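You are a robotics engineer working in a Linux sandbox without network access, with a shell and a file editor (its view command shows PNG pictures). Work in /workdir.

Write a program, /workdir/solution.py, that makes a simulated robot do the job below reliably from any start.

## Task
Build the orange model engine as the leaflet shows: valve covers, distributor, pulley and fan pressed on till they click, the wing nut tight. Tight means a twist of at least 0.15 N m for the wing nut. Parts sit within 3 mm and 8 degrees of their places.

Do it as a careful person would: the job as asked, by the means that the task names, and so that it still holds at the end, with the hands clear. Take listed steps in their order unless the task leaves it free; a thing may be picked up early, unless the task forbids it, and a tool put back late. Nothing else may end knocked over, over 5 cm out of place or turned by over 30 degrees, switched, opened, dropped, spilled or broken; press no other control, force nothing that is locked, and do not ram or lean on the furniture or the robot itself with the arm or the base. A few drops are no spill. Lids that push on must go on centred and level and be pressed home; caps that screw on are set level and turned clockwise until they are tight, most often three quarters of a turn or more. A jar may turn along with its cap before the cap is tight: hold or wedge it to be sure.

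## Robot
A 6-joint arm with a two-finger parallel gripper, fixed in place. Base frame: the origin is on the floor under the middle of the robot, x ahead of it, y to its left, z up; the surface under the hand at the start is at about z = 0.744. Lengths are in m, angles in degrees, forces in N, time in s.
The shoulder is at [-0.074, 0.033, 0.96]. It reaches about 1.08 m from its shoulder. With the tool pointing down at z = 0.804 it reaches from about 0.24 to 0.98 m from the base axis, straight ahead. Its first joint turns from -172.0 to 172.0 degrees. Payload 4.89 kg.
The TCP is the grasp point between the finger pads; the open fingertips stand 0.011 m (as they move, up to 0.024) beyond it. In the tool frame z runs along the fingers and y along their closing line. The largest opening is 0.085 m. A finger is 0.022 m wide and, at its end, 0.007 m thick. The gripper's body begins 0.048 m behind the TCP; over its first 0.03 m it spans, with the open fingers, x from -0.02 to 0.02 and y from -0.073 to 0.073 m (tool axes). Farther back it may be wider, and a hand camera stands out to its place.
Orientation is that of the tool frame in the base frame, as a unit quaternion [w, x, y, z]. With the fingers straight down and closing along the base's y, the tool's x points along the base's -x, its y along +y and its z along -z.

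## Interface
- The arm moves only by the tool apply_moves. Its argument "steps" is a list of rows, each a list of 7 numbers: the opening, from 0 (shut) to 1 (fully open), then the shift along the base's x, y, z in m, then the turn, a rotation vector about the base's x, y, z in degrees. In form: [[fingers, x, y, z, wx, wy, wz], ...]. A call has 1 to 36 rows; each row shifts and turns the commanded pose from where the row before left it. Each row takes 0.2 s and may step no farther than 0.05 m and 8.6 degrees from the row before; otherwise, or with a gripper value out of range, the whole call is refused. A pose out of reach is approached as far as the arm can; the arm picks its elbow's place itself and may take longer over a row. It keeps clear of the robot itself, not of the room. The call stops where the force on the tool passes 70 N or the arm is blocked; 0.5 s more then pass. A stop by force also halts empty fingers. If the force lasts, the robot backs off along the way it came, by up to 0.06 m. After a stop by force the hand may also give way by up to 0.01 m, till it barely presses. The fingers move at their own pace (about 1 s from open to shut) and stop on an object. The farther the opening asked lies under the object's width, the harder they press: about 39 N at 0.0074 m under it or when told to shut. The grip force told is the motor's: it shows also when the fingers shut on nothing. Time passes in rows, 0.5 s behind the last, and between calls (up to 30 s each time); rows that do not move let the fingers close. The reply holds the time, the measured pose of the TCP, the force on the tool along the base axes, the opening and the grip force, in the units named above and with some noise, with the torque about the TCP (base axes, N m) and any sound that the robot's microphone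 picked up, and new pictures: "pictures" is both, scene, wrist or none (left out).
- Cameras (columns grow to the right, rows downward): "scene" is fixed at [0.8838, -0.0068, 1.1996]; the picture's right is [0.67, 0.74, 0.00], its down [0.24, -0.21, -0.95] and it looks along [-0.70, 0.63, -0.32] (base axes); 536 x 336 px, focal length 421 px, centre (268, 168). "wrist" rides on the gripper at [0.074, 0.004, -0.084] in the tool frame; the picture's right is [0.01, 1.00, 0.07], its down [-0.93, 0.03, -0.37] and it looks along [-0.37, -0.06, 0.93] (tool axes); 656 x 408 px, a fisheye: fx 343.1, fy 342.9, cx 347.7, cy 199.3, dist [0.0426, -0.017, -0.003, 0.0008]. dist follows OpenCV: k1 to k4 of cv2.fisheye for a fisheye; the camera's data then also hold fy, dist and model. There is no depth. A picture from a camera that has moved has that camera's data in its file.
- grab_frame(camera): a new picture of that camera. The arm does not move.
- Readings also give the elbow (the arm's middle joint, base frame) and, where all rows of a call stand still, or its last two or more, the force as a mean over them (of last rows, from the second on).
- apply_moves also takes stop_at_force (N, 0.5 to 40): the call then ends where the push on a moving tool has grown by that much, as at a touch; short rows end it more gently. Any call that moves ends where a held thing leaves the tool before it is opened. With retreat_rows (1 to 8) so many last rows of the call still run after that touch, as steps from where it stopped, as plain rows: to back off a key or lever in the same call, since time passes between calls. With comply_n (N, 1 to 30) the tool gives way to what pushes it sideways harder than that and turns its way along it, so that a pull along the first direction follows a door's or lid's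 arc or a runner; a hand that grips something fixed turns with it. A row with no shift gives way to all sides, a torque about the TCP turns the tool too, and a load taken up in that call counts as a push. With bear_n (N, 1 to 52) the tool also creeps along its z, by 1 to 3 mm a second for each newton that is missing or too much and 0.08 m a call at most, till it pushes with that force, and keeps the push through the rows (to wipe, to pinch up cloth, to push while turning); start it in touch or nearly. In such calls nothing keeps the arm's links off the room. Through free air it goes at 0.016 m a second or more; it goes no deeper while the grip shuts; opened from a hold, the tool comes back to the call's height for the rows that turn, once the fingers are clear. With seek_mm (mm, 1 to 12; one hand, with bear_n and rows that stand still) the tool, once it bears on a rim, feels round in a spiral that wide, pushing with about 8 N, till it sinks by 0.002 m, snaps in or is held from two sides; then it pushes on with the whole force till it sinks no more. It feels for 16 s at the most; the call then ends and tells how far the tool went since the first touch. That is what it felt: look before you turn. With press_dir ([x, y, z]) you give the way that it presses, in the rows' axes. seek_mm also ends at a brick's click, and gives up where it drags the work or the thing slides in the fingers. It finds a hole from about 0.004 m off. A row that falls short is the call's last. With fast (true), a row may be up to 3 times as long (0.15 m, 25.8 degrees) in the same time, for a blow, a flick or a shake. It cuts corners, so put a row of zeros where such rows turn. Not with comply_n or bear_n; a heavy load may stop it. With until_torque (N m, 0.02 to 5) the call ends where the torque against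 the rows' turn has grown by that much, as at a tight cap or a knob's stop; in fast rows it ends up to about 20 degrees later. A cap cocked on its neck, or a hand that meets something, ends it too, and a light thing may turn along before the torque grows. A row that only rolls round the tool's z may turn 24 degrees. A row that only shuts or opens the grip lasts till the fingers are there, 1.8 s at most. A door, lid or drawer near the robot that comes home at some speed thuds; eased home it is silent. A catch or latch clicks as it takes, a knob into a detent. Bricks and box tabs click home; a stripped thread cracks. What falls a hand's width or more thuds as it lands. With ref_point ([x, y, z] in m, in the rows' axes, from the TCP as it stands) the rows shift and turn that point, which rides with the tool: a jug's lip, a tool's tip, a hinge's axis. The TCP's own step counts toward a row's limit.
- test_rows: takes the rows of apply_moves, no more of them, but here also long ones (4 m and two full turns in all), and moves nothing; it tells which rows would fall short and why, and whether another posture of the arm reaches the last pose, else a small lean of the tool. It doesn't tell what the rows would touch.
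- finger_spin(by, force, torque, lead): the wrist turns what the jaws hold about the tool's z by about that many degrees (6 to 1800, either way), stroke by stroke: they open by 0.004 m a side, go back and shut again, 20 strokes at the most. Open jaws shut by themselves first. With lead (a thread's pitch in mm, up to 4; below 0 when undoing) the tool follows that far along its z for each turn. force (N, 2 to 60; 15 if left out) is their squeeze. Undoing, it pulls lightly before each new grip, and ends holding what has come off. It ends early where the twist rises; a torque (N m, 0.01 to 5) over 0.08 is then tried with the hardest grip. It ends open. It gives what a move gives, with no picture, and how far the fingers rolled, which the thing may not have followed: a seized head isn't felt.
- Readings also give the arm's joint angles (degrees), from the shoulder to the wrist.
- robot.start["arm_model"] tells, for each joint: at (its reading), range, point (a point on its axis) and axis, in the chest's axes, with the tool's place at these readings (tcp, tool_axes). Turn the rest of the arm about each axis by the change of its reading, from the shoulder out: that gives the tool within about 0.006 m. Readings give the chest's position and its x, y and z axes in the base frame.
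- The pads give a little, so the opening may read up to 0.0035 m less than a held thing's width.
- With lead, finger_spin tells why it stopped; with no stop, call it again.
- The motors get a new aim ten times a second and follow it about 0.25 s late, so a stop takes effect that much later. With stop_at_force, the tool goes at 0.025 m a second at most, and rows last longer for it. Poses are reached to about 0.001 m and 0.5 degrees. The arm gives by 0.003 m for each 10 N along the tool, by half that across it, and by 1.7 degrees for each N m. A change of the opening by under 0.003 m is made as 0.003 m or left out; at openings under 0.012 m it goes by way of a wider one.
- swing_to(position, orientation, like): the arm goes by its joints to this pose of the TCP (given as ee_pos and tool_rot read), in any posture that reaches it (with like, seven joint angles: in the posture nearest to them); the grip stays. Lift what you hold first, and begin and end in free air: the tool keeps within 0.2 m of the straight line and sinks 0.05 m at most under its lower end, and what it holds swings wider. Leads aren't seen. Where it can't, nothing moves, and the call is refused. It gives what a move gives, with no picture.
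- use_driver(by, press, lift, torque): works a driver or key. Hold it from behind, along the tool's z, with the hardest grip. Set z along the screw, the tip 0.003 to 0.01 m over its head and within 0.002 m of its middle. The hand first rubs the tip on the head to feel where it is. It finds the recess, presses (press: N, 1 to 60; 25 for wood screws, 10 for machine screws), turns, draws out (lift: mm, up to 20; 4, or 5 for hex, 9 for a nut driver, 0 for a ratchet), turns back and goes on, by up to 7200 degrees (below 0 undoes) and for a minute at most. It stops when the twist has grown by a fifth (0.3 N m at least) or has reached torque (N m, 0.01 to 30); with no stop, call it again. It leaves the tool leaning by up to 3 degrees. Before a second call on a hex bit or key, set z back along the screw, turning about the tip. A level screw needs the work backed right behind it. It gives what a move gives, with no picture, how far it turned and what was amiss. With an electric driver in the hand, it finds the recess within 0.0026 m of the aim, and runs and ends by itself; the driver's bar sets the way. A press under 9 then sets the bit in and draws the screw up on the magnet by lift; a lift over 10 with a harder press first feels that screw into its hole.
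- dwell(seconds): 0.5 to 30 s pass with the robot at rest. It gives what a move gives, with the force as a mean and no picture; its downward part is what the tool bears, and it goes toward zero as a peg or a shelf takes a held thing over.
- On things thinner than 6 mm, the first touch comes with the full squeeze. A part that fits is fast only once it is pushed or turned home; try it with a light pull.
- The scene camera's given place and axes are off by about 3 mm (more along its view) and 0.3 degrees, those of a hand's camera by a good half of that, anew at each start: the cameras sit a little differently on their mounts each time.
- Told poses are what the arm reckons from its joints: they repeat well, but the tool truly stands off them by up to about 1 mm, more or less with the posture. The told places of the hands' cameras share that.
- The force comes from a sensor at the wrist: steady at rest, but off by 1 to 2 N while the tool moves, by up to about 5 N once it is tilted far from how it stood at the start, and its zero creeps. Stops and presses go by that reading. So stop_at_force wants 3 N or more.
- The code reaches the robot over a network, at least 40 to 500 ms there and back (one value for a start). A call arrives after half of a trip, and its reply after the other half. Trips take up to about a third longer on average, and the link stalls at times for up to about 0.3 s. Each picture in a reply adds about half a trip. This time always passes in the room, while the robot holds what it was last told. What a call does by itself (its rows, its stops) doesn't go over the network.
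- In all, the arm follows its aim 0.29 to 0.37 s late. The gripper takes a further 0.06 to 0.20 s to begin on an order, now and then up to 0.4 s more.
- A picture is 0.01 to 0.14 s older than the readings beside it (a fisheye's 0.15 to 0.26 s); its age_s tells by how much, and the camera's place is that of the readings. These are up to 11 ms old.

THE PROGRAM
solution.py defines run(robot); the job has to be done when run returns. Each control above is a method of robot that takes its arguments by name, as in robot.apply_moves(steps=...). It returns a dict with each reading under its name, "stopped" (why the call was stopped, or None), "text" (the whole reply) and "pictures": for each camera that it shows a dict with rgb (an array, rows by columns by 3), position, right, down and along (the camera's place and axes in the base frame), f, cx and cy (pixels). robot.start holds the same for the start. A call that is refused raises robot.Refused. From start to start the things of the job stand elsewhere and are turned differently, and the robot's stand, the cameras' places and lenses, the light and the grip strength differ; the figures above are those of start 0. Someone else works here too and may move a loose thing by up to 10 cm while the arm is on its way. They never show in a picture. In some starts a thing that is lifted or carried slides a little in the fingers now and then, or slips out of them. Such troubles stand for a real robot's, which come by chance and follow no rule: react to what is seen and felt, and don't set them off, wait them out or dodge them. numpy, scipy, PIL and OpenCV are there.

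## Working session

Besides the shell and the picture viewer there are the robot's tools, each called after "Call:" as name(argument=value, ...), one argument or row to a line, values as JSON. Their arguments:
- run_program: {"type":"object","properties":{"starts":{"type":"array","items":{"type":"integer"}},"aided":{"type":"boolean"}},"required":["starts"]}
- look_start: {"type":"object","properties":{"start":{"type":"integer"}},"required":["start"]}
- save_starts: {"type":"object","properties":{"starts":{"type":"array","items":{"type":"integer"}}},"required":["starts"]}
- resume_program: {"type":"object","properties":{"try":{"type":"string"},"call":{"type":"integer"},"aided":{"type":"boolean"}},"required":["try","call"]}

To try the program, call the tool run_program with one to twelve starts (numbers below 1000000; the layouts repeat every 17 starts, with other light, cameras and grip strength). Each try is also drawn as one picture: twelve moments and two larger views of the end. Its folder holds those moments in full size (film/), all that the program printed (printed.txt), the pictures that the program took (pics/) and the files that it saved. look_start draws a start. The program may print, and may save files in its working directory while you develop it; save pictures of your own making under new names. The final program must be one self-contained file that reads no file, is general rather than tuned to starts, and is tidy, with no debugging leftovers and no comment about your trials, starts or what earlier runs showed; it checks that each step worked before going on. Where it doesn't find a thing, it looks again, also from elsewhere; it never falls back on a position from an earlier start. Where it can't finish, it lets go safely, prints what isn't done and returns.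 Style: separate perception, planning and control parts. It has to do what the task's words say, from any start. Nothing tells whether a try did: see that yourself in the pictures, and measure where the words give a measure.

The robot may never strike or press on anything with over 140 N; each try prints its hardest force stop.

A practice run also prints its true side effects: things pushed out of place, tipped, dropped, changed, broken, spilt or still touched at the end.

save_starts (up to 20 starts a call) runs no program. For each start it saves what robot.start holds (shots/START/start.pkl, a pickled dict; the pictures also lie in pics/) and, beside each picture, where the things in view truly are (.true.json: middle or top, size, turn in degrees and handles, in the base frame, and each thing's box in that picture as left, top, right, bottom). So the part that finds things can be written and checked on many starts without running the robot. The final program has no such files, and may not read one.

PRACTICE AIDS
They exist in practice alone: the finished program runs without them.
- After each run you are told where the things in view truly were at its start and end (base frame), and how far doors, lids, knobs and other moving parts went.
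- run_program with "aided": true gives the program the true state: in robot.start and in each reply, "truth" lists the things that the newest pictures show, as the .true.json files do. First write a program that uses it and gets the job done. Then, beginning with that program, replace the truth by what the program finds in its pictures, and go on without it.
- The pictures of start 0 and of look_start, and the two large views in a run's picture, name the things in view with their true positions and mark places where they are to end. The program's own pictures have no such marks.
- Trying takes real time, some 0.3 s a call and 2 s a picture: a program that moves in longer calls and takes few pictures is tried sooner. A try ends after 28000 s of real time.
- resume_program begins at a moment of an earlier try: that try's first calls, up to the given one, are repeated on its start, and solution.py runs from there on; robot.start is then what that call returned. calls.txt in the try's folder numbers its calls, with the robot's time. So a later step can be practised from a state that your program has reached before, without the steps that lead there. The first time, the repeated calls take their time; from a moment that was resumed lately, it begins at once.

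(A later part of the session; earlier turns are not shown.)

```bash
cd /workdir && cat src/24_kinds.py src/30_view.py src/32_fit.py
```

```text
def manifold_shape():
    shape = Shape().box(both(17), both(36), (0, 16)).hole(2.8, (0, 0, 16))
    for side in (-1, 1):
        shape.hole(2.4, (0, 26 * side, 16)).lathe([(2, 15), (2, 20.5)], shift((0, 11 * side, 0)), edges=False)
    return shape


def distributor_shape():
    shape = Shape(0.9).lathe([(7.7, 0), (8.5, 0.8), (8.5, 11.2), (7.7, 12)]).lathe([(6, 11), (6, 21)])
    shape.lathe([(8.3, 20), (9.5, 21.2), (9.5, 32.8), (8.3, 34)])
    return shape.lathe([(8, 33.5), (8, 37.5)], edges=False)


def cover_shape():
    shape = Shape(1.5).box(both(13), both(48), (0, 7)).box(both(12.5), both(47.4), (7, 16), bevel=3.1)
    return shape.box(both(8.5), both(41), (15.5, 17), edges=False)


def pulley_shape():
    return Shape(0.9).lathe([(14, 0), (15, 1), (15, 13), (14, 14)]).hole(3.9, (0, 0, 14.7))


def fan_shape():
    shape = Shape().lathe([(9, 0), (9, 25), (8, 26)])
    for k in range(6):
        shape.box((6, 25.4), both(5.5), both(0.5), shift(13 * Z) @ turn(60 * k * Z) @ turn(20 * X))
    return shape


def carburetor_shape():
    shape = Shape(1.0).box(both(15), both(16), (0, 22)).hole(2.8, (0, 0, 22))
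    for side in (-1, 1):
        shape.hole(2.4, (0, 11 * side, 22)).box(both(12), (16 * side, 23 * side), (5, 19), bevel=2)
    return shape


def cleaner_shape():
    shape = Shape().lathe([(29, 15), (29, 17)]).lathe([(28, 0), (28, 1.5)]).hole(2.8, (0, 0, 17))
    return shape.lathe([(27, 1), (27, 16)], edges=False)


def nut_shape():
    shape = Shape(0.7).lathe([(6.9, 0), (6.9, 6.9)]).hole(2.6, (0, 0, 6.9))
    for side in (np.eye(4), turn(180 * Z)):
        shape.prism([(4, 1), (14.3, 7.8), (15.1, 14.8), (9, 14.7), (4, 6)], both(1.6), side)
    return shape


class Pinch(NamedTuple):
    """Two opposite faces of a part that the pads can hold; they close along the frame's y."""
    frame: np.ndarray
    width: float
    xs: tuple
    zs: tuple


class Kind(NamedTuple):
    """A kind of part. Its frame lies in the middle of the face that goes on first."""
    name: str
    shape: Shape
    tints: list          # colours, each with the solids that have it
    period: int          # the turn about z that leaves it the same; 0 if it is round
    rests: list          # the turns in which it can lie, the usual one first
    pinches: list        # the ways to hold it for mounting
    spares: list         # further ways to hold it, to lay it down anew
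    bare: float          # the fingers keep this far from its bottom while they mount it
    leans: tuple         # angles between the fingers and its axis, the best one first


class Step(NamedTuple):
    """A step of the leaflet."""
    kind: Kind
    seat: np.ndarray     # in the engine's frame, in mm; the part goes on against its z
    peg: float           # the length of the pegs or the stud that it slides onto
    fixing: str


def face_pinches(height, half):
    """The pinches across a part's bottom and top."""
    return [Pinch(shift(height / 2 * Z) @ turn(a * X), height, both(half), both(half)) for a in both(90)]


STEEL, BLACK, YELLOW = ([(tint, slice(None))] for tint in ('steel', 'black', 'yellow'))
TWO_TONE = [('steel', slice(2)), ('blue', slice(2, None))]
UPRIGHT, UPSIDE_DOWN, ON_SIDE, ON_END = np.eye(4), turn(180 * Y), turn(90 * Y), turn(90 * X)
ALONG, ACROSS = np.eye(4), turn(90 * Z)
STRAIGHT = (0, 15, -15, 30, -30, 45, -45)
SLANTED = (45, 35, 25, 15, -45, -35, -25, -15)

MANIFOLD = Kind('intake manifold', manifold_shape(), STEEL, 180, [UPRIGHT],
                [Pinch(ACROSS, 34, both(36), (0, 16))],
                [Pinch(ALONG, 72, both(16), (0, 16))],
                7.5, STRAIGHT)
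DISTRIBUTOR = Kind('distributor', distributor_shape(), TWO_TONE, 0, [turn(87 * Y)],
                   [Pinch(ACROSS, 19, (0, 0), (21, 33))],
                   [Pinch(ACROSS, 17, (0, 0), (1, 11)), *face_pinches(34, 6)],
                   10, (60, 70, -45, -60, 80, -75, -35))
COVER = Kind('valve cover', cover_shape(), BLACK, 180, [UPRIGHT],
             [Pinch(ACROSS, 26, both(48), (0, 14))],
             [],
             3.0, STRAIGHT)
PULLEY = Kind('pulley', pulley_shape(), YELLOW, 0, [UPRIGHT],
              [Pinch(ACROSS, 30, (0, 0), (1, 13))], [], 1.5, SLANTED)
FAN = Kind('fan', fan_shape(), YELLOW, 60, [UPRIGHT],
           [Pinch(turn(a * Z), 18, (0, 0), (16, 26)) for a in range(0, 60, 15)], [], 16.5, SLANTED)
CARBURETOR = Kind('carburetor', carburetor_shape(), YELLOW, 180, [UPRIGHT],
                  [Pinch(ACROSS, 30, both(16), (0, 22))], [Pinch(ALONG, 46, both(10), (7, 17))], 6, STRAIGHT)
CLEANER = Kind('air cleaner', cleaner_shape(), STEEL, 0, [UPRIGHT],
               [Pinch(ACROSS, 58, (0, 0), (0, 17))], [], 2.5, STRAIGHT)
NUT = Kind('wing nut', nut_shape(), YELLOW, 180, [UPRIGHT],
           [Pinch(ALONG, 13.8, (0, 0), (0, 7))], [Pinch(ALONG, 3.2, both(14), (9, 15)), Pinch(ACROSS, 30, (0, 0), (8, 15))], 1.5, (0,))

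STEPS = [Step(MANIFOLD, STUD @ shift(DECK * Z), STUD_TOP - DECK, 'rest'),
         Step(DISTRIBUTOR, DISTRIBUTOR_SEAT, 8, 'click'),
         Step(COVER, BANKS[0], 5, 'click'),
         Step(COVER, BANKS[1], 5, 'click'),
         Step(PULLEY, CRANK, 8, 'click'),
         Step(FAN, PUMP, 8, 'click'),
         Step(CARBURETOR, STUD @ shift(120 * Z), STUD_TOP - 120, 'rest'),
         Step(CLEANER, STUD @ shift(142 * Z), STUD_TOP - 142, 'rest'),
         Step(NUT, STUD @ shift(159 * Z), STUD_TOP - 159, 'screw')]


# ======================================================================================
# Perception: cameras, and models fitted to the edges in their pictures
# ======================================================================================

class View:
    """One picture with its camera."""

    def __init__(self, picture, tool=None, opening=None):
        axes = np.array([picture['right'], picture['down'], picture['along']], float).T
        u, _, vt = np.linalg.svd(axes)
        self.T = pose(u @ vt, picture['position'])
        self.focal = np.array([picture['f'], picture.get('fy', picture['f'])], float)
        self.centre = np.array([picture['cx'], picture['cy']], float)
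        self.fisheye = np.array(picture['dist'], float) if picture.get('model') == 'fisheye' else None
        self.rgb = np.asarray(picture['rgb'], np.float32)
        self.tool, self.opening = tool, opening
        self.blockers = []
        self._plain, self._grain = None, {}

    @property
    def eye(self):
        return self.T[:3, 3]

    @property
    def plain(self):
        """The picture without thin lines that are no brighter than the grid of the mat."""
        if self._plain is None:
            smooth = cv2.GaussianBlur(self.rgb, (0, 0), 0.5)
            opened = cv2.morphologyEx(smooth, cv2.MORPH_OPEN, cv2.getStructuringElement(cv2.MORPH_ELLIPSE, (5, 5)))
            mat = ndimage.minimum_filter(opened[..., 2] > 1.15 * opened[..., 0] + 10, 9)
            lines = np.percentile((smooth - opened)[mat], 98, axis=0) if mat.any() else np.zeros(3)
            self._plain = np.maximum(opened, smooth - lines.astype(np.float32))
        return self._plain

    def grain(self, blur):
        """The directions of the picture's edges, spread over some pixels."""
        if blur not in self._grain:
            self._grain[blur] = cv2.GaussianBlur(edge_directions(self.plain), (0, 0), blur)
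        return self._grain[blur]

    def _stretch(self, angle):
        return np.polyval(np.r_[self.fisheye[::-1], 1], angle ** 2)

    def project(self, points):
        q = (np.asarray(points, float) - self.eye) @ self.T[:3, :3]
        if self.fisheye is None:
            return q[..., :2] / q[..., 2:] * self.focal + self.centre
        radius = np.hypot(q[..., 0], q[..., 1]) + 1e-12
        angle = np.arctan2(radius, q[..., 2])
        return q[..., :2] * (angle * self._stretch(angle) / radius)[..., None] * self.focal + self.centre

    def rays(self, pixels):
        m = (np.asarray(pixels, float) - self.centre) / self.focal
        radius = np.linalg.norm(m, axis=-1, keepdims=True) + 1e-12
        angle = np.arctan(radius)
        if self.fisheye is not None:
            for _ in range(8):
                angle = radius / self._stretch(angle)
        return np.concatenate([m / radius * np.sin(angle), np.cos(angle)], -1) @ self.T[:3, :3].T

    def on_level(self, pixels, z):
        rays = self.rays(pixels)
        return self.eye + rays * (z - self.eye[2]) / np.minimum(rays[..., 2:], -1e-3)

    def silhouette(self, bodies, pieces=slice(None)):
        """The picture's pixels that the bodies cover, as ones."""
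        mask = np.zeros(self.rgb.shape[:2], np.float32)
        for body in bodies:
            for _, corners in body.shape.solids[pieces]:
                pixels = np.clip(self.project(body.world(corners)), -3000, 3000)
                cv2.fillConvexPoly(mask, cv2.convexHull(np.round(pixels).astype(np.int32)), 1)
        return mask

    def contains(self, pixels, border=4):
        size = np.array(self.rgb.shape[1::-1])
        return ((pixels > border) & (pixels < size - 1 - border)).all(-1)


def edge_directions(image):
    """For each pixel, the direction across its edge as a doubled angle; zero where there is none."""
    smooth = cv2.GaussianBlur(image, (0, 0), 0.7)
    level = smooth.mean(-1, keepdims=True) + 60
    dx, dy = (cv2.Sobel(smooth, cv2.CV_32F, *order) / (8 * level) for order in ((1, 0), (0, 1)))
    tensor = np.stack([(dx * dx - dy * dy).sum(-1), 2 * (dx * dy).sum(-1)], -1)
    return tensor / ((dx * dx + dy * dy).sum(-1, keepdims=True) + 0.025 ** 2)


def doubled(normals):
    return np.stack([normals[..., 0] ** 2 - normals[..., 1] ** 2, 2 * normals[..., 0] * normals[..., 1]], -1)


def sample(image, pixels):
    """The image's values at any array of pixel places."""
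    flat = np.asarray(pixels, np.float32).reshape(-1, 2)
    grid = np.resize(flat, (len(flat) // 1024 + 1, 1024, 2))
    values = cv2.remap(image, grid, None, cv2.INTER_LINEAR, borderMode=cv2.BORDER_REPLICATE)
    return values.reshape(-1, *image.shape[2:])[:len(flat)].reshape(pixels.shape[:-1] + image.shape[2:])


def expected_edges(body, view, others=(), apart=2.5):
    """Where the body's edges should show: points, pixels and pixel normals.

    Of edges that run too close to be told apart, only the outline is kept."""
    points, tangents, outline = body.shape.seen_edges(body.local(view.eye))
    points, tangents = body.world(points), tangents @ body.T[:3, :3].T
    pixels = view.project(points)
    along = unit(view.project(points + 0.1 * MM * tangents) - pixels)
    normals = along[:, ::-1] * [1, -1]
    keep = view.contains(pixels)
    i, j = cKDTree(pixels).query_pairs(apart + 1.5, output_type='ndarray').T
    offset = np.abs(((pixels[j] - pixels[i]) * unit(normals[i] + normals[j] * np.sign(
        (normals[i] * normals[j]).sum(1))[:, None])).sum(1))
    crowded = (np.abs((normals[i] * normals[j]).sum(1)) > 0.9) & (offset > 0.4) & (offset < apart)
    i, j = i[crowded], j[crowded]
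    keep[i[~outline[i] | outline[j]]] = keep[j[~outline[j] | outline[i]]] = False
    for blocker in [*view.blockers, *others]:
        keep[keep] = ~blocker.hides(points[keep] + 3 * MM * unit(view.eye - points[keep]), view.eye, 1.2 * MM)
    return points[keep], pixels[keep], normals[keep]


def find_edges(view, pixels, normals, reach):
    """How far along each normal the picture has an edge, how strong it is, and its brighter side."""
    steps = np.arange(-reach - 2, reach + 2.01, 0.5)
    along = normals[:, ::-1] * [1, -1]
    places = pixels[:, None] + steps[:, None] * normals[:, None]
    profile = sum(sample(view.plain, places + k * along[:, None]) for k in (-1.0, 0.0, 1.0)) / 3
    slope = profile[:, 4:] + profile[:, 3:-1] - profile[:, 1:-3] - profile[:, :-4]
    strength, steps = np.linalg.norm(slope, axis=-1), steps[2:-2]
    before, middle, after = strength[:, :-2], strength[:, 1:-1], strength[:, 2:]
    peaks = np.where((middle >= before) & (middle > after), middle, 0) / (profile[:, 3:-3].mean(-1) + 60)
    best = (peaks * np.exp(-(steps[1:-1] / reach) ** 2)).argmax(1)
    rows = np.arange(len(best))
    a, b, c = before[rows, best], middle[rows, best], after[rows, best]
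    fine = 0.25 * np.clip((c - a) / (2 * b - a - c + 1e-9), -1, 1)
    brighter = unit(slope[rows, best + 1]) @ unit((1, 1, 1))
    return steps[best + 1] + fine, peaks[rows, best], brighter


def edge_support(body, view, others=()):
    """The share of the body's expected edges that the picture shows, and how many were expected."""
    _, pixels, normals = expected_edges(body, view, others)
    if len(pixels) < 8:
        return 0.0, len(pixels)
    offset, strength, _ = find_edges(view, pixels, normals, 2.0)
    good = np.exp(-(offset / 0.9) ** 4) * np.clip(strength / 0.15 - 0.25, 0, 1)
    return float((good * (alignment(view.grain(0.8), pixels, normals) > 0.1)).mean()), len(pixels)


def alignment(grain, pixels, normals):
    """How well the picture's edges at these pixels lie across these normals, from -1 to 1."""
    return (sample(grain, pixels) * doubled(normals)).sum(-1)


def best_shifts(body, view, shifts, blur, others=(), count=1):
    """The best (score, body) among the body's shifted copies, judged by the picture's edges."""
    points, pixels, normals = expected_edges(body, view, others)
    if len(points) < 8:
        return []
    every = slice(None, None, len(points) // 160 + 1)
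    scores = alignment(view.grain(blur), view.project(points[every] + shifts[:, None]), normals[every]).mean(1)
    return [(scores[k], body.at(shift(shifts[k]) @ body.T)) for k in np.argsort(-scores)[:count]]


def grid(step, *spans):
    """Shifts on a grid; each span is a vector that reaches from the middle to the rim."""
    counts = [int(round(np.linalg.norm(span) / step)) for span in spans]
    places = np.meshgrid(*(np.arange(-n, n + 1) * step for n in counts))
    return sum(place.reshape(-1, 1) * unit(span) for place, span in zip(places, spans))


def edge_equations(body, view, frame, reach, others):
    """Linear equations (rows, offsets, weights) for a change of the body's pose in the frame (mm and
    degrees), of its scale (percent), of the camera's pose, and for the glare of bright faces."""
    points, pixels, normals = expected_edges(body, view, others)
    if len(points) == 0:
        return np.zeros((0, 14)), np.zeros(0), np.zeros(0)
    offset, strength, brighter = find_edges(view, pixels, normals, reach)
    gain = np.stack([((view.project(points + 0.01 * MM * axis) - pixels) * normals).sum(1) * 100
                     for axis in (X, Y, Z)], 1)

    def twist(T):
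        lever = np.cross((points - T[:3, 3]) / MM, gain) * np.radians(1)
        return np.hstack([gain @ T[:3, :3], lever @ T[:3, :3]])

    growth = ((points - body.T[:3, 3]) / MM * gain).sum(1) / 100
    rows = np.column_stack([twist(frame), growth, -twist(view.T), brighter])
    return rows, offset, np.minimum(strength / 0.4, 1) ** 2


def fit(body, views, slack, frame=None, reaches=(4, 3, 2, 1.5, 1.5), others=(), scale_slack=0, camera_slack=(0,) * 6):
    """The body moved onto the edges in the views.

    The slack tells how far it may be off along and about the frame's axes (mm, degrees).
    With camera_slack, the views' cameras are corrected as well, all alike."""
    frame = body.T if frame is None else frame
    stiffness = 1 / np.maximum(np.r_[slack, scale_slack, camera_slack, 0.15], 1e-5) ** 2
    total = np.zeros(14)
    for reach in reaches:
        equations = [edge_equations(body, view, frame, reach, others) for view in views]
        rows, offsets, weights = (np.concatenate(column) for column in zip(*equations))
        total[13] = 0
        change = np.zeros(14)
        for width in (1.0, 0.6, 0.4, 0.3, 0.3):
            trust = weights / (1 + ((offsets - rows @ change) / (width * reach)) ** 2) ** 2
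            change = np.linalg.solve(rows.T @ (rows * trust[:, None]) + np.diag(stiffness),
                                     rows.T @ (trust * offsets) - stiffness * total)
        total += change
        motion = frame @ shift(change[:3] * MM) @ turn(change[3:6]) @ inverse(frame)
        frame = shift(frame[:3, :3] @ change[:3] * MM) @ frame
        body = Body(body.shape, motion @ body.T, body.scale * (1 + change[6] / 100))
        if any(camera_slack):
            for view in views:
                view.T = view.T @ shift(change[7:10] * MM) @ turn(change[10:13])
    return body


def best_fit(guesses, views, slack, frame=None, others=(), **options):
    """The (support, body) that ends best when each guess is fitted."""
    results = [(0.0, None)]
    for guess in guesses:
        body = fit(guess, views, slack, frame, others=others, **options)
        shares, counts = np.array([edge_support(body, view, others) for view in views]).T
        results.append((float(shares @ counts / max(counts.sum(), 1)), body))
    return max(results, key=lambda result: result[0])


def leaders(scored, count):
    return [thing for _, thing in sorted(scored, key=lambda pair: -pair[0])[:count]]
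```

```bash
cd /workdir && cat src/33_plan.py src/34_engine.py src/36_parts.py
```

```text
def tinted(rgb, tint):
    """How well each colour suits a part of this tint, from 0 to 1."""
    red, green, blue = np.moveaxis(rgb + 10, -1, 0)
    brightest = np.maximum(np.maximum(red, green), blue)
    if tint == 'yellow':
        value = np.maximum(((red + green) / 2 - blue) / brightest / 0.25 - 0.8, np.clip((red - 200) / 30, 0, 0.7))
    elif tint == 'black':
        value = np.minimum(np.maximum((190 - brightest) / 70, 0.5), 1.6 - np.abs(blue - red) / brightest / 0.2)
    elif tint == 'blue':
        value = np.minimum((blue - green) / brightest / 0.15 - 0.7, (blue - red) / brightest / 0.2 - 1)
    else:
        value = 1.7 - np.abs((red - blue) / brightest - 0.08) / 0.15
    return np.clip(value, 0, 1)


class Plan:
    """A stretch of the table as seen from straight above, merged from several views."""

    CELL = 1.25 * MM

    def __init__(self, views, frame, xs, ys, known, screens=()):
        self.views, self.frame = views, frame
        x, y = np.meshgrid(np.arange(*xs, self.CELL), np.arange(*ys, self.CELL))
        self.places = np.stack([x, y, 0 * x], -1)
        self.covered = [cv2.dilate(view.silhouette(known + view.blockers), np.ones((7, 7))) for view in views]
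        self.hidden = [np.zeros(x.shape, bool) for _ in views]
        for screen, (view, hidden) in itertools.product(screens, zip(views, self.hidden)):
            hidden |= screen.hides(apply(frame, self.places.reshape(-1, 3) + 5 * MM * Z), view.eye, 4 * MM).reshape(x.shape)
        self._levels = {}

    def level(self, height):
        """Edge directions, colours, how much is seen and how much it stands out, on a level above the table."""
        key = round(height / (2 * MM))
        if key not in self._levels:
            points = apply(self.frame, self.places + 2 * MM * key * Z)
            total, weights = 0, 1e-9
            for view, covered, hidden in zip(self.views, self.covered, self.hidden):
                pixels = view.project(points)
                colours = sample(view.plain, pixels)
                free = view.contains(pixels) & (sample(covered, pixels) == 0) & ~hidden
                weight = free * unit(view.eye - points)[..., 2] ** 8 / (view.eye[2] - points[..., 2]) ** 4
                total = total + weight[..., None] * np.dstack([edge_directions(colours), colours, np.ones_like(weight)])
                weights = weights + weight[..., None]
            merged = (total / weights).astype(np.float32)
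            nearest = ndimage.distance_transform_edt(merged[..., 5] < 0.5, return_distances=False, return_indices=True)
            colours = merged[..., 2:5][tuple(nearest)]
            ground = cv2.medianBlur(colours.astype(np.uint8), 81).astype(np.float32)
            contrast = np.linalg.norm(colours - ground, axis=-1) / (ground.mean(-1) + 60)
            merged = cv2.GaussianBlur(merged, (0, 0), 0.9)
            self._levels[key] = merged[..., :2], colours, merged[..., 5], np.clip(contrast / 0.22 - 0.4, 0, 1)
        return self._levels[key]

    def matches(self, body, tints=(), above=0.0, count=3):
        """The best (score, body) over all shifts of a body that is posed at the frame's origin."""
        points, tangents, _ = body.shape.seen_edges(body.local(0.5 * Z))
        points, normals = body.world(points), np.cross(tangents @ body.T[:3, :3].T, Z)[:, :2]
        use = (points[:, 2] > above) & (np.linalg.norm(normals, axis=1) > 0.5)
        points, normals = points[use], unit(normals[use])
        directions, colours, seen, salient = self.level(np.median(points[:, 2]))
        half = int(np.abs(points[:, :2]).max() / self.CELL) + 10
        cells = np.round(points[:, :2] / self.CELL).astype(np.int32) + half
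        stamp = np.zeros((3, 2 * half + 1, 2 * half + 1), np.float32)
        stamp[:, cells[:, 1], cells[:, 0]] = np.column_stack([doubled(normals), np.ones(len(cells))]).T

        def area(pieces):
            mask = np.zeros_like(stamp[0])
            for _, corners in body.shape.solids[pieces]:
                outline = np.round(body.world(corners)[:, :2] / self.CELL).astype(np.int32) + half
                cv2.fillConvexPoly(mask, cv2.convexHull(outline), 1)
            return mask

        def swept(image, kernel):
            return cv2.filter2D(np.ascontiguousarray(image), -1, kernel, borderType=cv2.BORDER_CONSTANT)

        def shown(kernel):
            return np.maximum(swept(seen, kernel), 0.7 * kernel.sum())

        scores = (swept(directions[..., 0], stamp[0]) + swept(directions[..., 1], stamp[1])) / shown(stamp[2])
        if tints:
            whole = area(slice(None))
            around = cv2.dilate(whole, np.ones((13, 13))) - cv2.dilate(whole, np.ones((3, 3)))
            apart = swept(salient * seen, whole) / shown(whole) - swept(salient * seen, around) / shown(around)
            suits = sum(swept(tinted(colours, tint) * seen, area(pieces)) for tint, pieces in tints) / shown(whole)
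            scores = (scores + 0.5 * apart) * (0.4 + 0.6 * suits)
        found = []
        for _ in range(count):
            row, column = np.unravel_index(scores.argmax(), scores.shape)
            found.append((float(scores[row, column]), body.at(self.frame @ shift(self.places[row, column]) @ body.T)))
            cv2.circle(scores, (int(column), int(row)), 12, 0, -1)
        return found


def spot_engine(view, table):
    """(score, place) of the most likely orange block on a blue mat within the arm's reach."""
    red, green, blue = np.moveaxis(cv2.GaussianBlur(view.plain, (0, 0), 1.5), -1, 0)
    cool = np.maximum(green, blue)
    orange = np.clip((red - cool) / (red + 20) / 0.25 - 0.4, 0, 1)
    mat = np.clip(((green + blue) / 2 - red) / (cool + 20) / 0.12, 0, 1)
    places = grid(0.012, 1.05 * X, 1.05 * Y)
    radius = np.linalg.norm(places, axis=1)
    places = places[(radius > 0.35) & (radius < 1.05)] + table * Z
    places = places[unit(places - view.eye) @ view.T[:3, 2] > 0.3]
    circle = np.array([turn(a * Z)[:3, 0] for a in range(0, 360, 20)])

    def share(image, offsets):
        pixels = view.project(places[:, None] + offsets)
        return (sample(image, pixels) * view.contains(pixels)).mean(1)

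    block = np.concatenate([0.018 * circle + 0.1 * Z, 0.035 * circle + 0.085 * Z, 0.02 * circle + 0.07 * Z])
    scores = share(orange, block) * share(mat, np.concatenate([0.115 * circle, 0.15 * circle]))
    return float(scores.max()), places[scores.argmax()]


def match_engine(view, place):
    """(support, engine) from a picture that shows it from above, near the place."""
    yaws = heading(place) - 90 + np.arange(-78, 79, 6)
    plan = Plan([view], shift(place), both(0.22), both(0.22), [])
    rough = [found for yaw, scale in itertools.product(yaws, (0.9, 0.97, 1.04, 1.11))
             for found in plan.matches(Body(ENGINE, turn(yaw * Z), scale), above=0.08, count=1)]
    shifts = grid(2 * MM, 0.008 * X, 0.008 * Y)
    scored = [found for body in leaders(rough, 20) for found in best_shifts(body, view, shifts, 1.5)]
    return best_fit(leaders(scored, 5), [view], (20, 20, 8, 0, 0, 10), reaches=(6, 5, 4, 3, 2, 1.5), scale_slack=5)


def find_leaflet(views, engine):
    """The leaflet behind the engine: it stands where its print agrees between the views."""
    across, up = np.meshgrid(np.arange(-0.2, 0.2, 2 * MM), np.arange(0.02, 0.26, 2 * MM))
    sheet = apply(turn(LEAFLET_SLOPE * X), np.stack([across, up, 0 * up], -1))
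    covered = [cv2.dilate(view.silhouette([engine] + view.blockers), np.ones((15, 15))) for view in views]
    scored = []
    for distance in np.arange(0.08, 0.22, 2 * MM):
        points = apply(engine.T, sheet + distance * Y)
        prints, shown = [], []
        for view, mask in zip(views, covered):
            pixels = view.project(points)
            grey = np.log(sample(view.rgb, pixels).mean(-1) + 40)
            shown.append(ndimage.minimum_filter(view.contains(pixels) & (sample(mask, pixels) == 0), 7).ravel())
            prints.append((cv2.GaussianBlur(grey, (0, 0), 1) - cv2.GaussianBlur(grey, (0, 0), 3)).ravel())
        prints, shown = np.array(prints) * shown, np.array(shown, float)
        others = 1 - np.eye(len(views))
        scored.append(((prints @ prints.T * others).sum() / ((prints ** 2 @ shown.T * others).sum() + 1e-9), distance))
    foot = engine.T @ shift(max(scored)[1] * Y)
    return Body(LEAFLET, foot @ shift(paper_end(views, covered, foot @ turn(LEAFLET_SLOPE * X)) * X))


def paper_end(views, covered, sheet):
    """How far along the sheet's x its white paper reaches."""
    xs = np.arange(0, 0.34, 2 * MM)
    across, up = np.meshgrid(xs, np.arange(0.01, 0.26, 4 * MM))
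    points = apply(sheet, np.stack([across, up, 0 * up], -1))
    white, seen = np.zeros((2, len(xs)))
    for view, mask in zip(views, covered):
        pixels = view.project(points)
        colours, shown = sample(view.rgb, pixels), view.contains(pixels) & (sample(mask, pixels) == 0)
        inner = colours[shown & (across < 0.12)]
        if len(inner) > 200:
            paper = np.percentile(inner, 65, axis=0)
            white += (shown & (np.linalg.norm(unit(colours) - unit(paper), axis=-1) < 0.03)).sum(0)
            seen += shown.sum(0)
    return xs[np.argmax(np.cumsum((white + 1) / (seen + 1) - 0.35))] + 5 * MM


def middle(body):
    return body.world(sum(body.shape.bounds) / 2)


def resting(kind, rest, scale):
    """The part lying in this turn on the level z = 0, with its middle over the origin."""
    body = Body(kind.shape, rest, scale)
    return body.at(shift(-np.r_[middle(body)[:2], body.world(kind.shape.corners())[:, 2].min()]) @ rest)


def likeness(kind, body, views, others):
    """How much the pictures look like this part in this pose, from 0 to 1."""
    total, weights = 0.0, 1e-9
    for view in views:
        support, count = edge_support(body, view, others)
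        free = view.silhouette(view.blockers) == 0
        suits = np.concatenate([tinted(view.plain[(view.silhouette([body], pieces) > 0) & free], tint)
                                for tint, pieces in kind.tints])
        if count >= 8 and len(suits):
            weight = count / np.linalg.norm(view.eye - middle(body)) ** 2
            total += weight * support * (0.4 + 0.6 * min(1, 1.6 * suits.mean()))
            weights += weight
    return total / weights


def settle_on_table(body, views, others, reaches=(3, 2, 1.5)):
    """The lying part fitted to the views."""
    return fit(body, views, (5, 5, 1, 1, 1, 8), shift(middle(body)), reaches, others)


def distinct(scored, count, gap):
    """The best bodies, without those that repeat a better one."""
    chosen = []
    for body in leaders(scored, len(scored)):
        if len(chosen) < count and all(np.linalg.norm(middle(body) - middle(other)) > gap
                                       or angle_between(body.T[:3, 2], other.T[:3, 2]) > 60 for other in chosen):
            chosen.append(body)
    return chosen


def best_views(body, views, others, count=3):
    """The views that show the body best: whole, near and from above."""
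    centre = middle(body)
    scored = [(len(expected_edges(body, view, others)[0]) * unit(view.eye - centre)[2] ** 4, view) for view in views]
    return leaders([pair for pair in scored if pair[0] > 0], count)


def find_parts(kind, rests, plan, scale, others, guesses=()):
    """The (likeness, body) of the places in the plan where a part of this kind may lie, the best first."""
    scored = []
    for rest in rests:
        body = resting(kind, rest, scale)
        radius = np.linalg.norm(body.world(kind.shape.corners())[:, :2], axis=1).max()
        period = kind.period if abs(rest[2, 2]) > 0.99 else 360
        for yaw in np.arange(0, max(period, 1), np.degrees(3 * MM / radius)):
            scored += plan.matches(body.at(turn(yaw * Z) @ body.T), kind.tints)
    found = []
    for guess in [*guesses, *distinct(scored, 7 + len(rests), 0.008)]:
        views = best_views(guess, plan.views, others)
        if views:
            body = settle_on_table(guess, views, others)
            if all(other.distance(middle(body)[None])[0] > 3 * MM for other in others):
                found.append((likeness(kind, body, views, others), body))
    return sorted(found, key=lambda pair: -pair[0])
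```

```bash
cd /workdir && cat src/50_kin.py src/52_space.py src/54_grips.py
```

```text
# ======================================================================================
# Planning: reach, clearance, grips and ways
# ======================================================================================

def downward(yaw, lean=0.0):
    """The hand pointing down with its camera behind it as it faces the yaw; it leans to point ahead."""
    return turn(yaw * Z) @ turn((180 - lean) * Y)


class Kinematics:
    """The arm's joints for a pose of the tool, in the posture that it starts in."""

    def __init__(self, start):
        model = start['arm_model']
        chest = pose(np.array(start['chest axes'], float).T, start['chest position'])
        used = np.linalg.norm(model['axis'], axis=1) > 0.5
        self.home, self.limits = np.array(model['at'])[used], np.array(model['range'])[used]
        self.points = apply(chest, model['point'])[used]
        self.axes = unit(np.array(model['axis'])[used] @ chest[:3, :3].T)
        self.tool = chest @ pose(Rotation.from_matrix(np.array(model['tool_axes']).T).as_matrix(), model['tcp'])

    def forward(self, joints):
        """The tool's pose, and a point on and the direction of each joint's axis."""
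        T, points, axes = np.eye(4), [], []
        turns = Rotation.from_rotvec(self.axes * (joints - self.home)[:, None], degrees=True).as_matrix()
        for point, axis, rotation in zip(self.points, self.axes, turns):
            points.append(apply(T, point))
            axes.append(T[:3, :3] @ axis)
            T = T @ pose(rotation, point - rotation @ point)
        return T @ self.tool, np.array(points), np.array(axes)

    def solve(self, tool, near=None, strict=True):
        """The joint angles for the pose, or None where it is out of reach."""
        joints = self.home.copy() if near is None else near.copy()
        if near is None:
            joints[0] += heading(tool[:3, 3] - self.points[0]) - heading(self.tool[:3, 3] - self.points[0])
            roll = (inverse(self.forward(joints)[0]) @ tool)[:2, :2]
            joints[-1] += np.degrees(np.arctan2(roll[1, 0] - roll[0, 1], np.trace(roll)))
        for _ in range(25):
            now, points, axes = self.forward(joints)
            error = np.r_[tool[:3, 3] - now[:3, 3], 0.3 * np.radians(rotvec_between(now, tool))]
            if np.linalg.norm(error) < 0.2 * MM:
                joints[-1] = (joints[-1] + 180) % 360 - 180
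                inside = np.all((joints > self.limits[:, 0] + 5) & (joints < self.limits[:, 1] - 5))
                bent = joints[2] > 12 and 20 < joints[4] < 160
                return joints if inside and bent or not strict else None
            jacobian = np.vstack([np.cross(axes, now[:3, 3] - points).T, 0.3 * axes.T])
            step = np.degrees(np.linalg.solve(jacobian.T @ jacobian + 1e-5 * np.eye(6), jacobian.T @ error))
            joints += step * min(1, 25 / np.abs(step).max())
        return None

    def links(self, joints):
        """Points along the middle of the forearm and the wrist."""
        _, points, axes = self.forward(joints)
        corners = [points[2], points[3], points[4], points[4] + axes[4] * ((points[5] - points[4]) @ axes[4])]
        return np.concatenate([np.linspace(a, b, 6) for a, b in zip(corners, corners[1:])])


def gap(a, b, reach=0.03):
    """How far two bodies are apart, up to the reach."""
    return min(other.within(one.world(one.shape.cloud), reach).min() for one, other in ((a, b), (b, a)))


class Space:
    """The room that the arm has among the things on the table."""

    AMPLE = 8 * MM

    def __init__(self, kinematics, wrist, table, things):
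        self.kinematics, self.wrist, self.table, self.things = kinematics, wrist, table, things

    def room(self, tool, opening, joints, load=None):
        """How much more clearance the hand has than it needs; the load is a body in the tool's frame."""
        ends, links = fingers(tool, opening)
        pieces = [(ends, 1 * MM), (links, 2.5 * MM), (Body(self.wrist, tool), 4 * MM)]
        if load is not None:
            pieces.append((load.at(tool @ load.T), 1 * MM))
        arm = self.kinematics.links(joints)
        least = min([arm[:, 2].min() - self.table] + [thing.distance(arm).min() for thing in self.things]) - 0.07
        for piece, margin in pieces:
            above = piece.world(piece.shape.cloud)[:, 2].min() - self.table
            if piece is ends and above > 0:
                above += self.AMPLE + margin
            least = min([least, above - margin] + [gap(piece, thing) - margin for thing in self.things])
        return least

    def may_fit(self, tools, opening):
        """A quick test of many poses by the corners of the hand."""
        fits = np.ones(len(tools), bool)
        for shape in (self.wrist, *finger_shapes(round(opening / MM))[::-1]):
            for thing in self.things:
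                if fits.any():
                    corners = shape.corners() @ tools[fits, :3, :3].transpose(0, 2, 1) + tools[fits, None, :3, 3]
                    fits[fits] = (thing.within(corners, 1 * MM).min(1) >= 1 * MM) & (corners[..., 2].min(1) > self.table)
        return fits

    def room_along(self, poses, opening, load=None, enough=0.0):
        """The least room at the poses; -1 if one is out of reach. It gives up once there is not enough."""
        least, joints = np.inf, None
        for tool in poses:
            joints = self.kinematics.solve(tool, joints)
            least = -1.0 if joints is None else min(least, self.room(tool, opening, joints, load))
            if least < enough:
                break
        return least

    def way(self, start, goal, opening, load=None):
        """Legs, each a list of poses, that lead clear of everything from the start to the goal; or None."""
        first, last = self.kinematics.solve(start, strict=False), self.kinematics.solve(goal)
        if first is None or last is None:
            return None
        ends = [self.room(start, opening, first, load), self.room(goal, opening, last, load)]
        count = int(max(np.linalg.norm(goal[:3, 3] - start[:3, 3]) / 0.03, np.abs(last - first).max() / 7)) + 1
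        shares = np.arange(1, count + 1) / count
        turns = [self.kinematics.forward(first + share * (last - first))[0][:3, :3] for share in shares]
        low, high = sorted((start[2, 3], goal[2, 3]))
        for level in [low, *(high + np.arange(0, 0.31, 0.03))]:
            up, over = (shift(max(level - T[2, 3], 0) * Z) @ T for T in (start, goal))
            across = [pose(R, up[:3, 3] + share * (over[:3, 3] - up[:3, 3])) for R, share in zip(turns, shares)]
            across[-1] = over
            needed = min(0.015, min(ends) - MM) if count <= 2 else 0.015
            if self.room_along(across[:-1] if level == low else across, opening, load, needed) >= needed:
                return [leg for leg, used in (([up], level > start[2, 3]), (across, True), ([goal], level > goal[2, 3]))
                        if used]
        return None

    def open_above(self, tool, opening, load=None):
        """The least room that the hand has as it rises from this pose."""
        return self.room_along([shift(z * Z) @ tool for z in (0, 0.03, 0.06, 0.1, 0.14)], opening, load)


def aimed(mount, eye, target, down):
    """The tool's pose that puts its camera at the eye, looking at the target."""
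    along = unit(np.asarray(target) - eye)
    right = unit(np.cross(down, along))
    return pose(np.array([right, np.cross(along, right), along]).T, eye) @ inverse(mount)


def viewpoint(space, mount, target, distance, yaw, opening, direction, clear):
    """A free pose from which the camera sees the target, as near as may be to what is asked; or None."""
    slants = [0 * X] + [tilt * turn(a * Z)[:3, 0] for tilt in (15, 30) for a in range(0, 360, 45)]
    choices = itertools.product((0, 0.04, 0.08, 0.13, 0.19), slants, (0, 45, -45, 90, -90, 135, -135, 180))
    for farther, slant, swing in sorted(choices, key=lambda c: c[0] / 0.05 + np.linalg.norm(c[1]) / 20 + abs(c[2]) / 90):
        eye = target + (distance + farther) * apply(turn(slant), unit(direction))
        tool = aimed(mount, eye, target, turn((yaw + swing) * Z)[:3, 0])
        outset = target + 0.025 * unit(eye - target)
        if space.room_along([tool], opening) > 0.012 and space.open_above(tool, opening) > 0.012 \
                and not (clear and any(thing.hides(outset[None], eye, 5 * MM)[0] for thing in space.things)):
            return tool
    return None


ROUND = np.array([turn(a * Z) for a in range(0, 360, 10)])


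class Grip(NamedTuple):
    """A pinch with the tool's turn in the part's frame. It takes the middle of the pads, or one of their corners."""
    cost: float
    pinch: Pinch
    rotation: np.ndarray
    corner: int = 0


class Berth(NamedTuple):
    """Where the hand takes or leaves a part, how wide it opens there, and the shift that leads away."""
    cost: float
    part: np.ndarray
    tool: np.ndarray
    opening: float
    away: np.ndarray


class Transfer(NamedTuple):
    """A grip, with the part's pose in the tool's frame, and the berths at both ends of its way."""
    cost: float
    width: float
    hold: np.ndarray
    source: Berth
    target: Berth


def alike(kind, T, pinch):
    """The poses in which the part looks the same as in T."""
    first = 0.0
    if not kind.period and abs(T[2, 2]) < 0.9:
        first = heading(T[2, :2]) - heading(pinch.frame[:2, 0])
    return T @ turn(first * Z) @ ROUND[::(kind.period or 10) // 10]


def hold_for(part, grip, floors):
    """The part's pose in the tool's frame for this grip, or None.

    The pads get enough of the faces and nothing that is wider, and keep above the floors, which are
    (normal, least height) in the part's frame."""
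    pinch, rotation, size = grip.pinch, grip.rotation, part.scale * MM
    half = pinch.width / 2 * size
    tip = fingertip(2 * half)
    faces = np.array([[(x, y, z) for x in np.arange(pinch.xs[0], pinch.xs[1] + 1, 4)
                       for z in np.arange(pinch.zs[0], pinch.zs[1] + 0.1)] for y in both(pinch.width / 2)])
    faces = apply(pinch.frame, faces) * size @ rotation
    centre = faces.mean((0, 1))
    reach = 0.01 + abs(grip.corner) * np.ptp(faces, axis=(0, 1)) / 2
    places = centre + grid((0.5 + abs(grip.corner)) * MM, reach[0] * X, (reach[2] + 0.002) * Z) + (0.011 - tip) * Z
    for (normal, height), x, y in itertools.product(floors, both(0.011), both(half + 0.01)):
        places = places[(places + (x, y, tip)) @ (normal @ rotation) >= height]
    cloud = part.shape.cloud * part.scale @ rotation
    places = places[cloud[:, 2].min() - places[:, 2] > -0.042]
    wider = cloud[np.abs(apply(inverse(pinch.frame), part.shape.cloud / MM)[:, 1]) > pinch.width / 2 + 0.6]

    def on_pad(points, margin):
        x, z = (points[:, axis] - places[:, axis, None] for axis in (0, 2))
        return ((np.abs(x) < 0.011 + margin) & (z < tip + margin / 2)).sum(1)

    touched = np.minimum(*(on_pad(face, -1.5 * MM) for face in faces)) * (on_pad(wider, 1.5 * MM) == 0)
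    if not (touched >= 4).any():
        return None
    merit = touched / touched.max() - (np.linalg.norm(centre - places - (tip - 0.009) * Z, axis=1) / 0.025) ** 2
    if grip.corner:
        merit = places @ (grip.corner * X - Z)
    best = np.argmax(np.where(touched >= max(4, 0.4 * touched.max()), merit, -np.inf))
    return inverse(pose(rotation, rotation @ places[best]))


def berth(space, part, hold, width, aways, passes):
    """The berth for a part in this pose, or None. The held part also has to get through the passes, as shifts."""
    tool, load = part.T @ inverse(hold), part.at(hold)
    held = space.room_along([shift(v) @ tool for v in (0 * Z, *passes)], width)
    choices = itertools.product((16 * MM, 10 * MM, 6 * MM), aways) if held >= 0 else ()
    found = []
    for spare, away in choices:
        opening = min(width + spare, WIDEST)
        room = space.room_along([shift(share * away) @ tool for share in (0, 0.3, 0.6)], opening)
        if room >= 0:
            room = min(room, space.open_above(shift(away) @ tool, opening))
        if room >= 0 and not passes:
            room = min(room, space.open_above(shift(away) @ tool, width, load))
        if room >= 0:
            cramped = sum((1 - min(r / space.AMPLE, 1)) ** 2 for r in (room, held))
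            found.append(Berth(1.5 * cramped + (16 * MM - spare) / 0.02, part.T, tool, opening, away))
            if room >= min(held, space.AMPLE):
                break
    return min(found, key=lambda choice: choice.cost, default=None)


def best_berth(space, poses, part, hold, width, ways_out, bound):
    """The cheapest berth among the part's poses, if it costs less than the bound."""
    strained = []
    for T in itertools.compress(poses, space.may_fit(np.array(poses) @ inverse(hold), width + 5 * MM)):
        tool = T @ inverse(hold)
        joints = space.kinematics.solve(tool)
        if joints is not None:
            strain = (1 + tool[2, 2]) + abs(tool[2, 1]) + ((joints[4] - 90) / 70) ** 2 + (joints[5] / 250) ** 2
            strained.append((strain, T, tool))
    best = None
    for strain, T, tool in sorted(strained, key=lambda choice: choice[0]):
        if strain >= bound:
            break
        found = berth(space, part.at(T), hold, width, *ways_out(T, tool))
        if found and found.cost + strain < bound:
            best = found._replace(cost=found.cost + strain)
            bound = best.cost - 0.1
    return best


def from_table(T, tool):
    return [0.035 * Z, -0.045 * tool[:3, 2]][:1 + (tool[2, 2] > -0.98)], []


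def on_table(kind, T, grip):
    """The like poses of a lying part in which the hand comes from above, with its fingers about level."""
    return [S for S in alike(kind, T, grip.pinch)
            if abs(S[2, :3] @ grip.pinch.frame[:3, 1]) < 0.15 and S[2, :3] @ grip.rotation[:, 2] < -0.45]


def table_floor(part, T):
    """The floor that the table sets for the fingertips when the part lies in this pose."""
    return T[2, :3], (part.shape.corners() @ T[2, :3]).min() * part.scale + 1.5 * MM


def plan_transfer(space, kind, part, grips, goals):
    """The best transfer of a lying part, or None.

    For a grip, goals gives the poses in which the part may end, the floor for the fingertips there,
    and the ways out."""
    best = None
    for grip in sorted(grips, key=lambda grip: grip.cost):
        bound, width = (best.cost if best else np.inf) - grip.cost, grip.pinch.width * MM * part.scale
        sources = on_table(kind, part.T, grip) if bound > 0 and width < WIDEST - 5 * MM else []
        targets, floor, ways_out = goals(grip) if sources else ([], None, None)
        hold = hold_for(part, grip, [table_floor(part, sources[0]), floor]) if targets else None
        source = hold is not None and best_berth(space, sources, part, hold, width, from_table, bound)
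        target = source and best_berth(space, targets, part, hold, width, ways_out, bound - source.cost)
        if target:
            best = Transfer(grip.cost + source.cost + target.cost, width, hold, source, target)
            if source.cost < 0.7:
                break
    return best


def plan_mounting(space, step, part, seat):
    """The best transfer that takes a lying part onto its seat, or None."""
    kind, length = step.kind, (step.peg + 8) * MM * part.scale

    def from_seat(T, tool):
        return [-0.04 * tool[:3, 2], 0.04 * T[:3, 2]], [share * length * T[:3, 2] for share in (0.5, 1)]

    def goals(grip):
        targets = [T for T in alike(kind, seat, grip.pinch) if T[2, :3] @ grip.rotation[:, 2] < 0.05]
        return targets, (Z, kind.bare * MM * part.scale), from_seat

    grips = [Grip(0.5 * rank, pinch, (pinch.frame @ turn((180 + lean) * Y))[:3, :3])
             for rank, lean in enumerate(kind.leans) for pinch in kind.pinches]
    return plan_transfer(space, kind, part, grips, goals)


def plan_laying(space, kind, part, rest, spot):
    """The best transfer that lays a part down at the spot in this turn, its top toward the robot; or None."""
    lying = resting(kind, rest, part.scale).T
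    poses = [shift(spot) @ turn(yaw * Z) @ lying for yaw in range(0, 360, 30)]
    poses = [T for T in poses if abs(T[2, 2]) > 0.9 or T[:3, 2] @ unit(spot * [1, 1, 0]) < -0.45]

    def goals(grip):
        targets = [S for T in poses for S in on_table(kind, T, grip)[:1]]
        return targets, table_floor(part, targets[0]) if targets else None, from_table

    grips = []
    for rank, pinch in enumerate(kind.pinches + kind.spares):
        ups = alike(kind, part.T, pinch)[:, 2, :3]
        for lean, tilt in itertools.product(range(0, 360, 6), (0, 5, -5, 11, -11)):
            rotation = (pinch.frame @ turn(lean * Y) @ turn(tilt * X))[:3, :3]
            cost = 0.5 * (rank >= len(kind.pinches)) + abs(tilt) / 12 + 2 * (1 + (ups @ rotation[:, 2]).min())
            grips += [Grip(cost + 0.4 * abs(corner), pinch, rotation, corner) for corner in (0, 1, -1)]
    return plan_transfer(space, kind, part, grips, goals)


def free_spots(space, spots):
    """The spots in the order of the room around them."""
    room = np.min([thing.distance(spots + z * Z) - 0.8 * z for thing in space.things for z in (0.01, 0.07)], 0)
    return spots[np.argsort(-room)]
```

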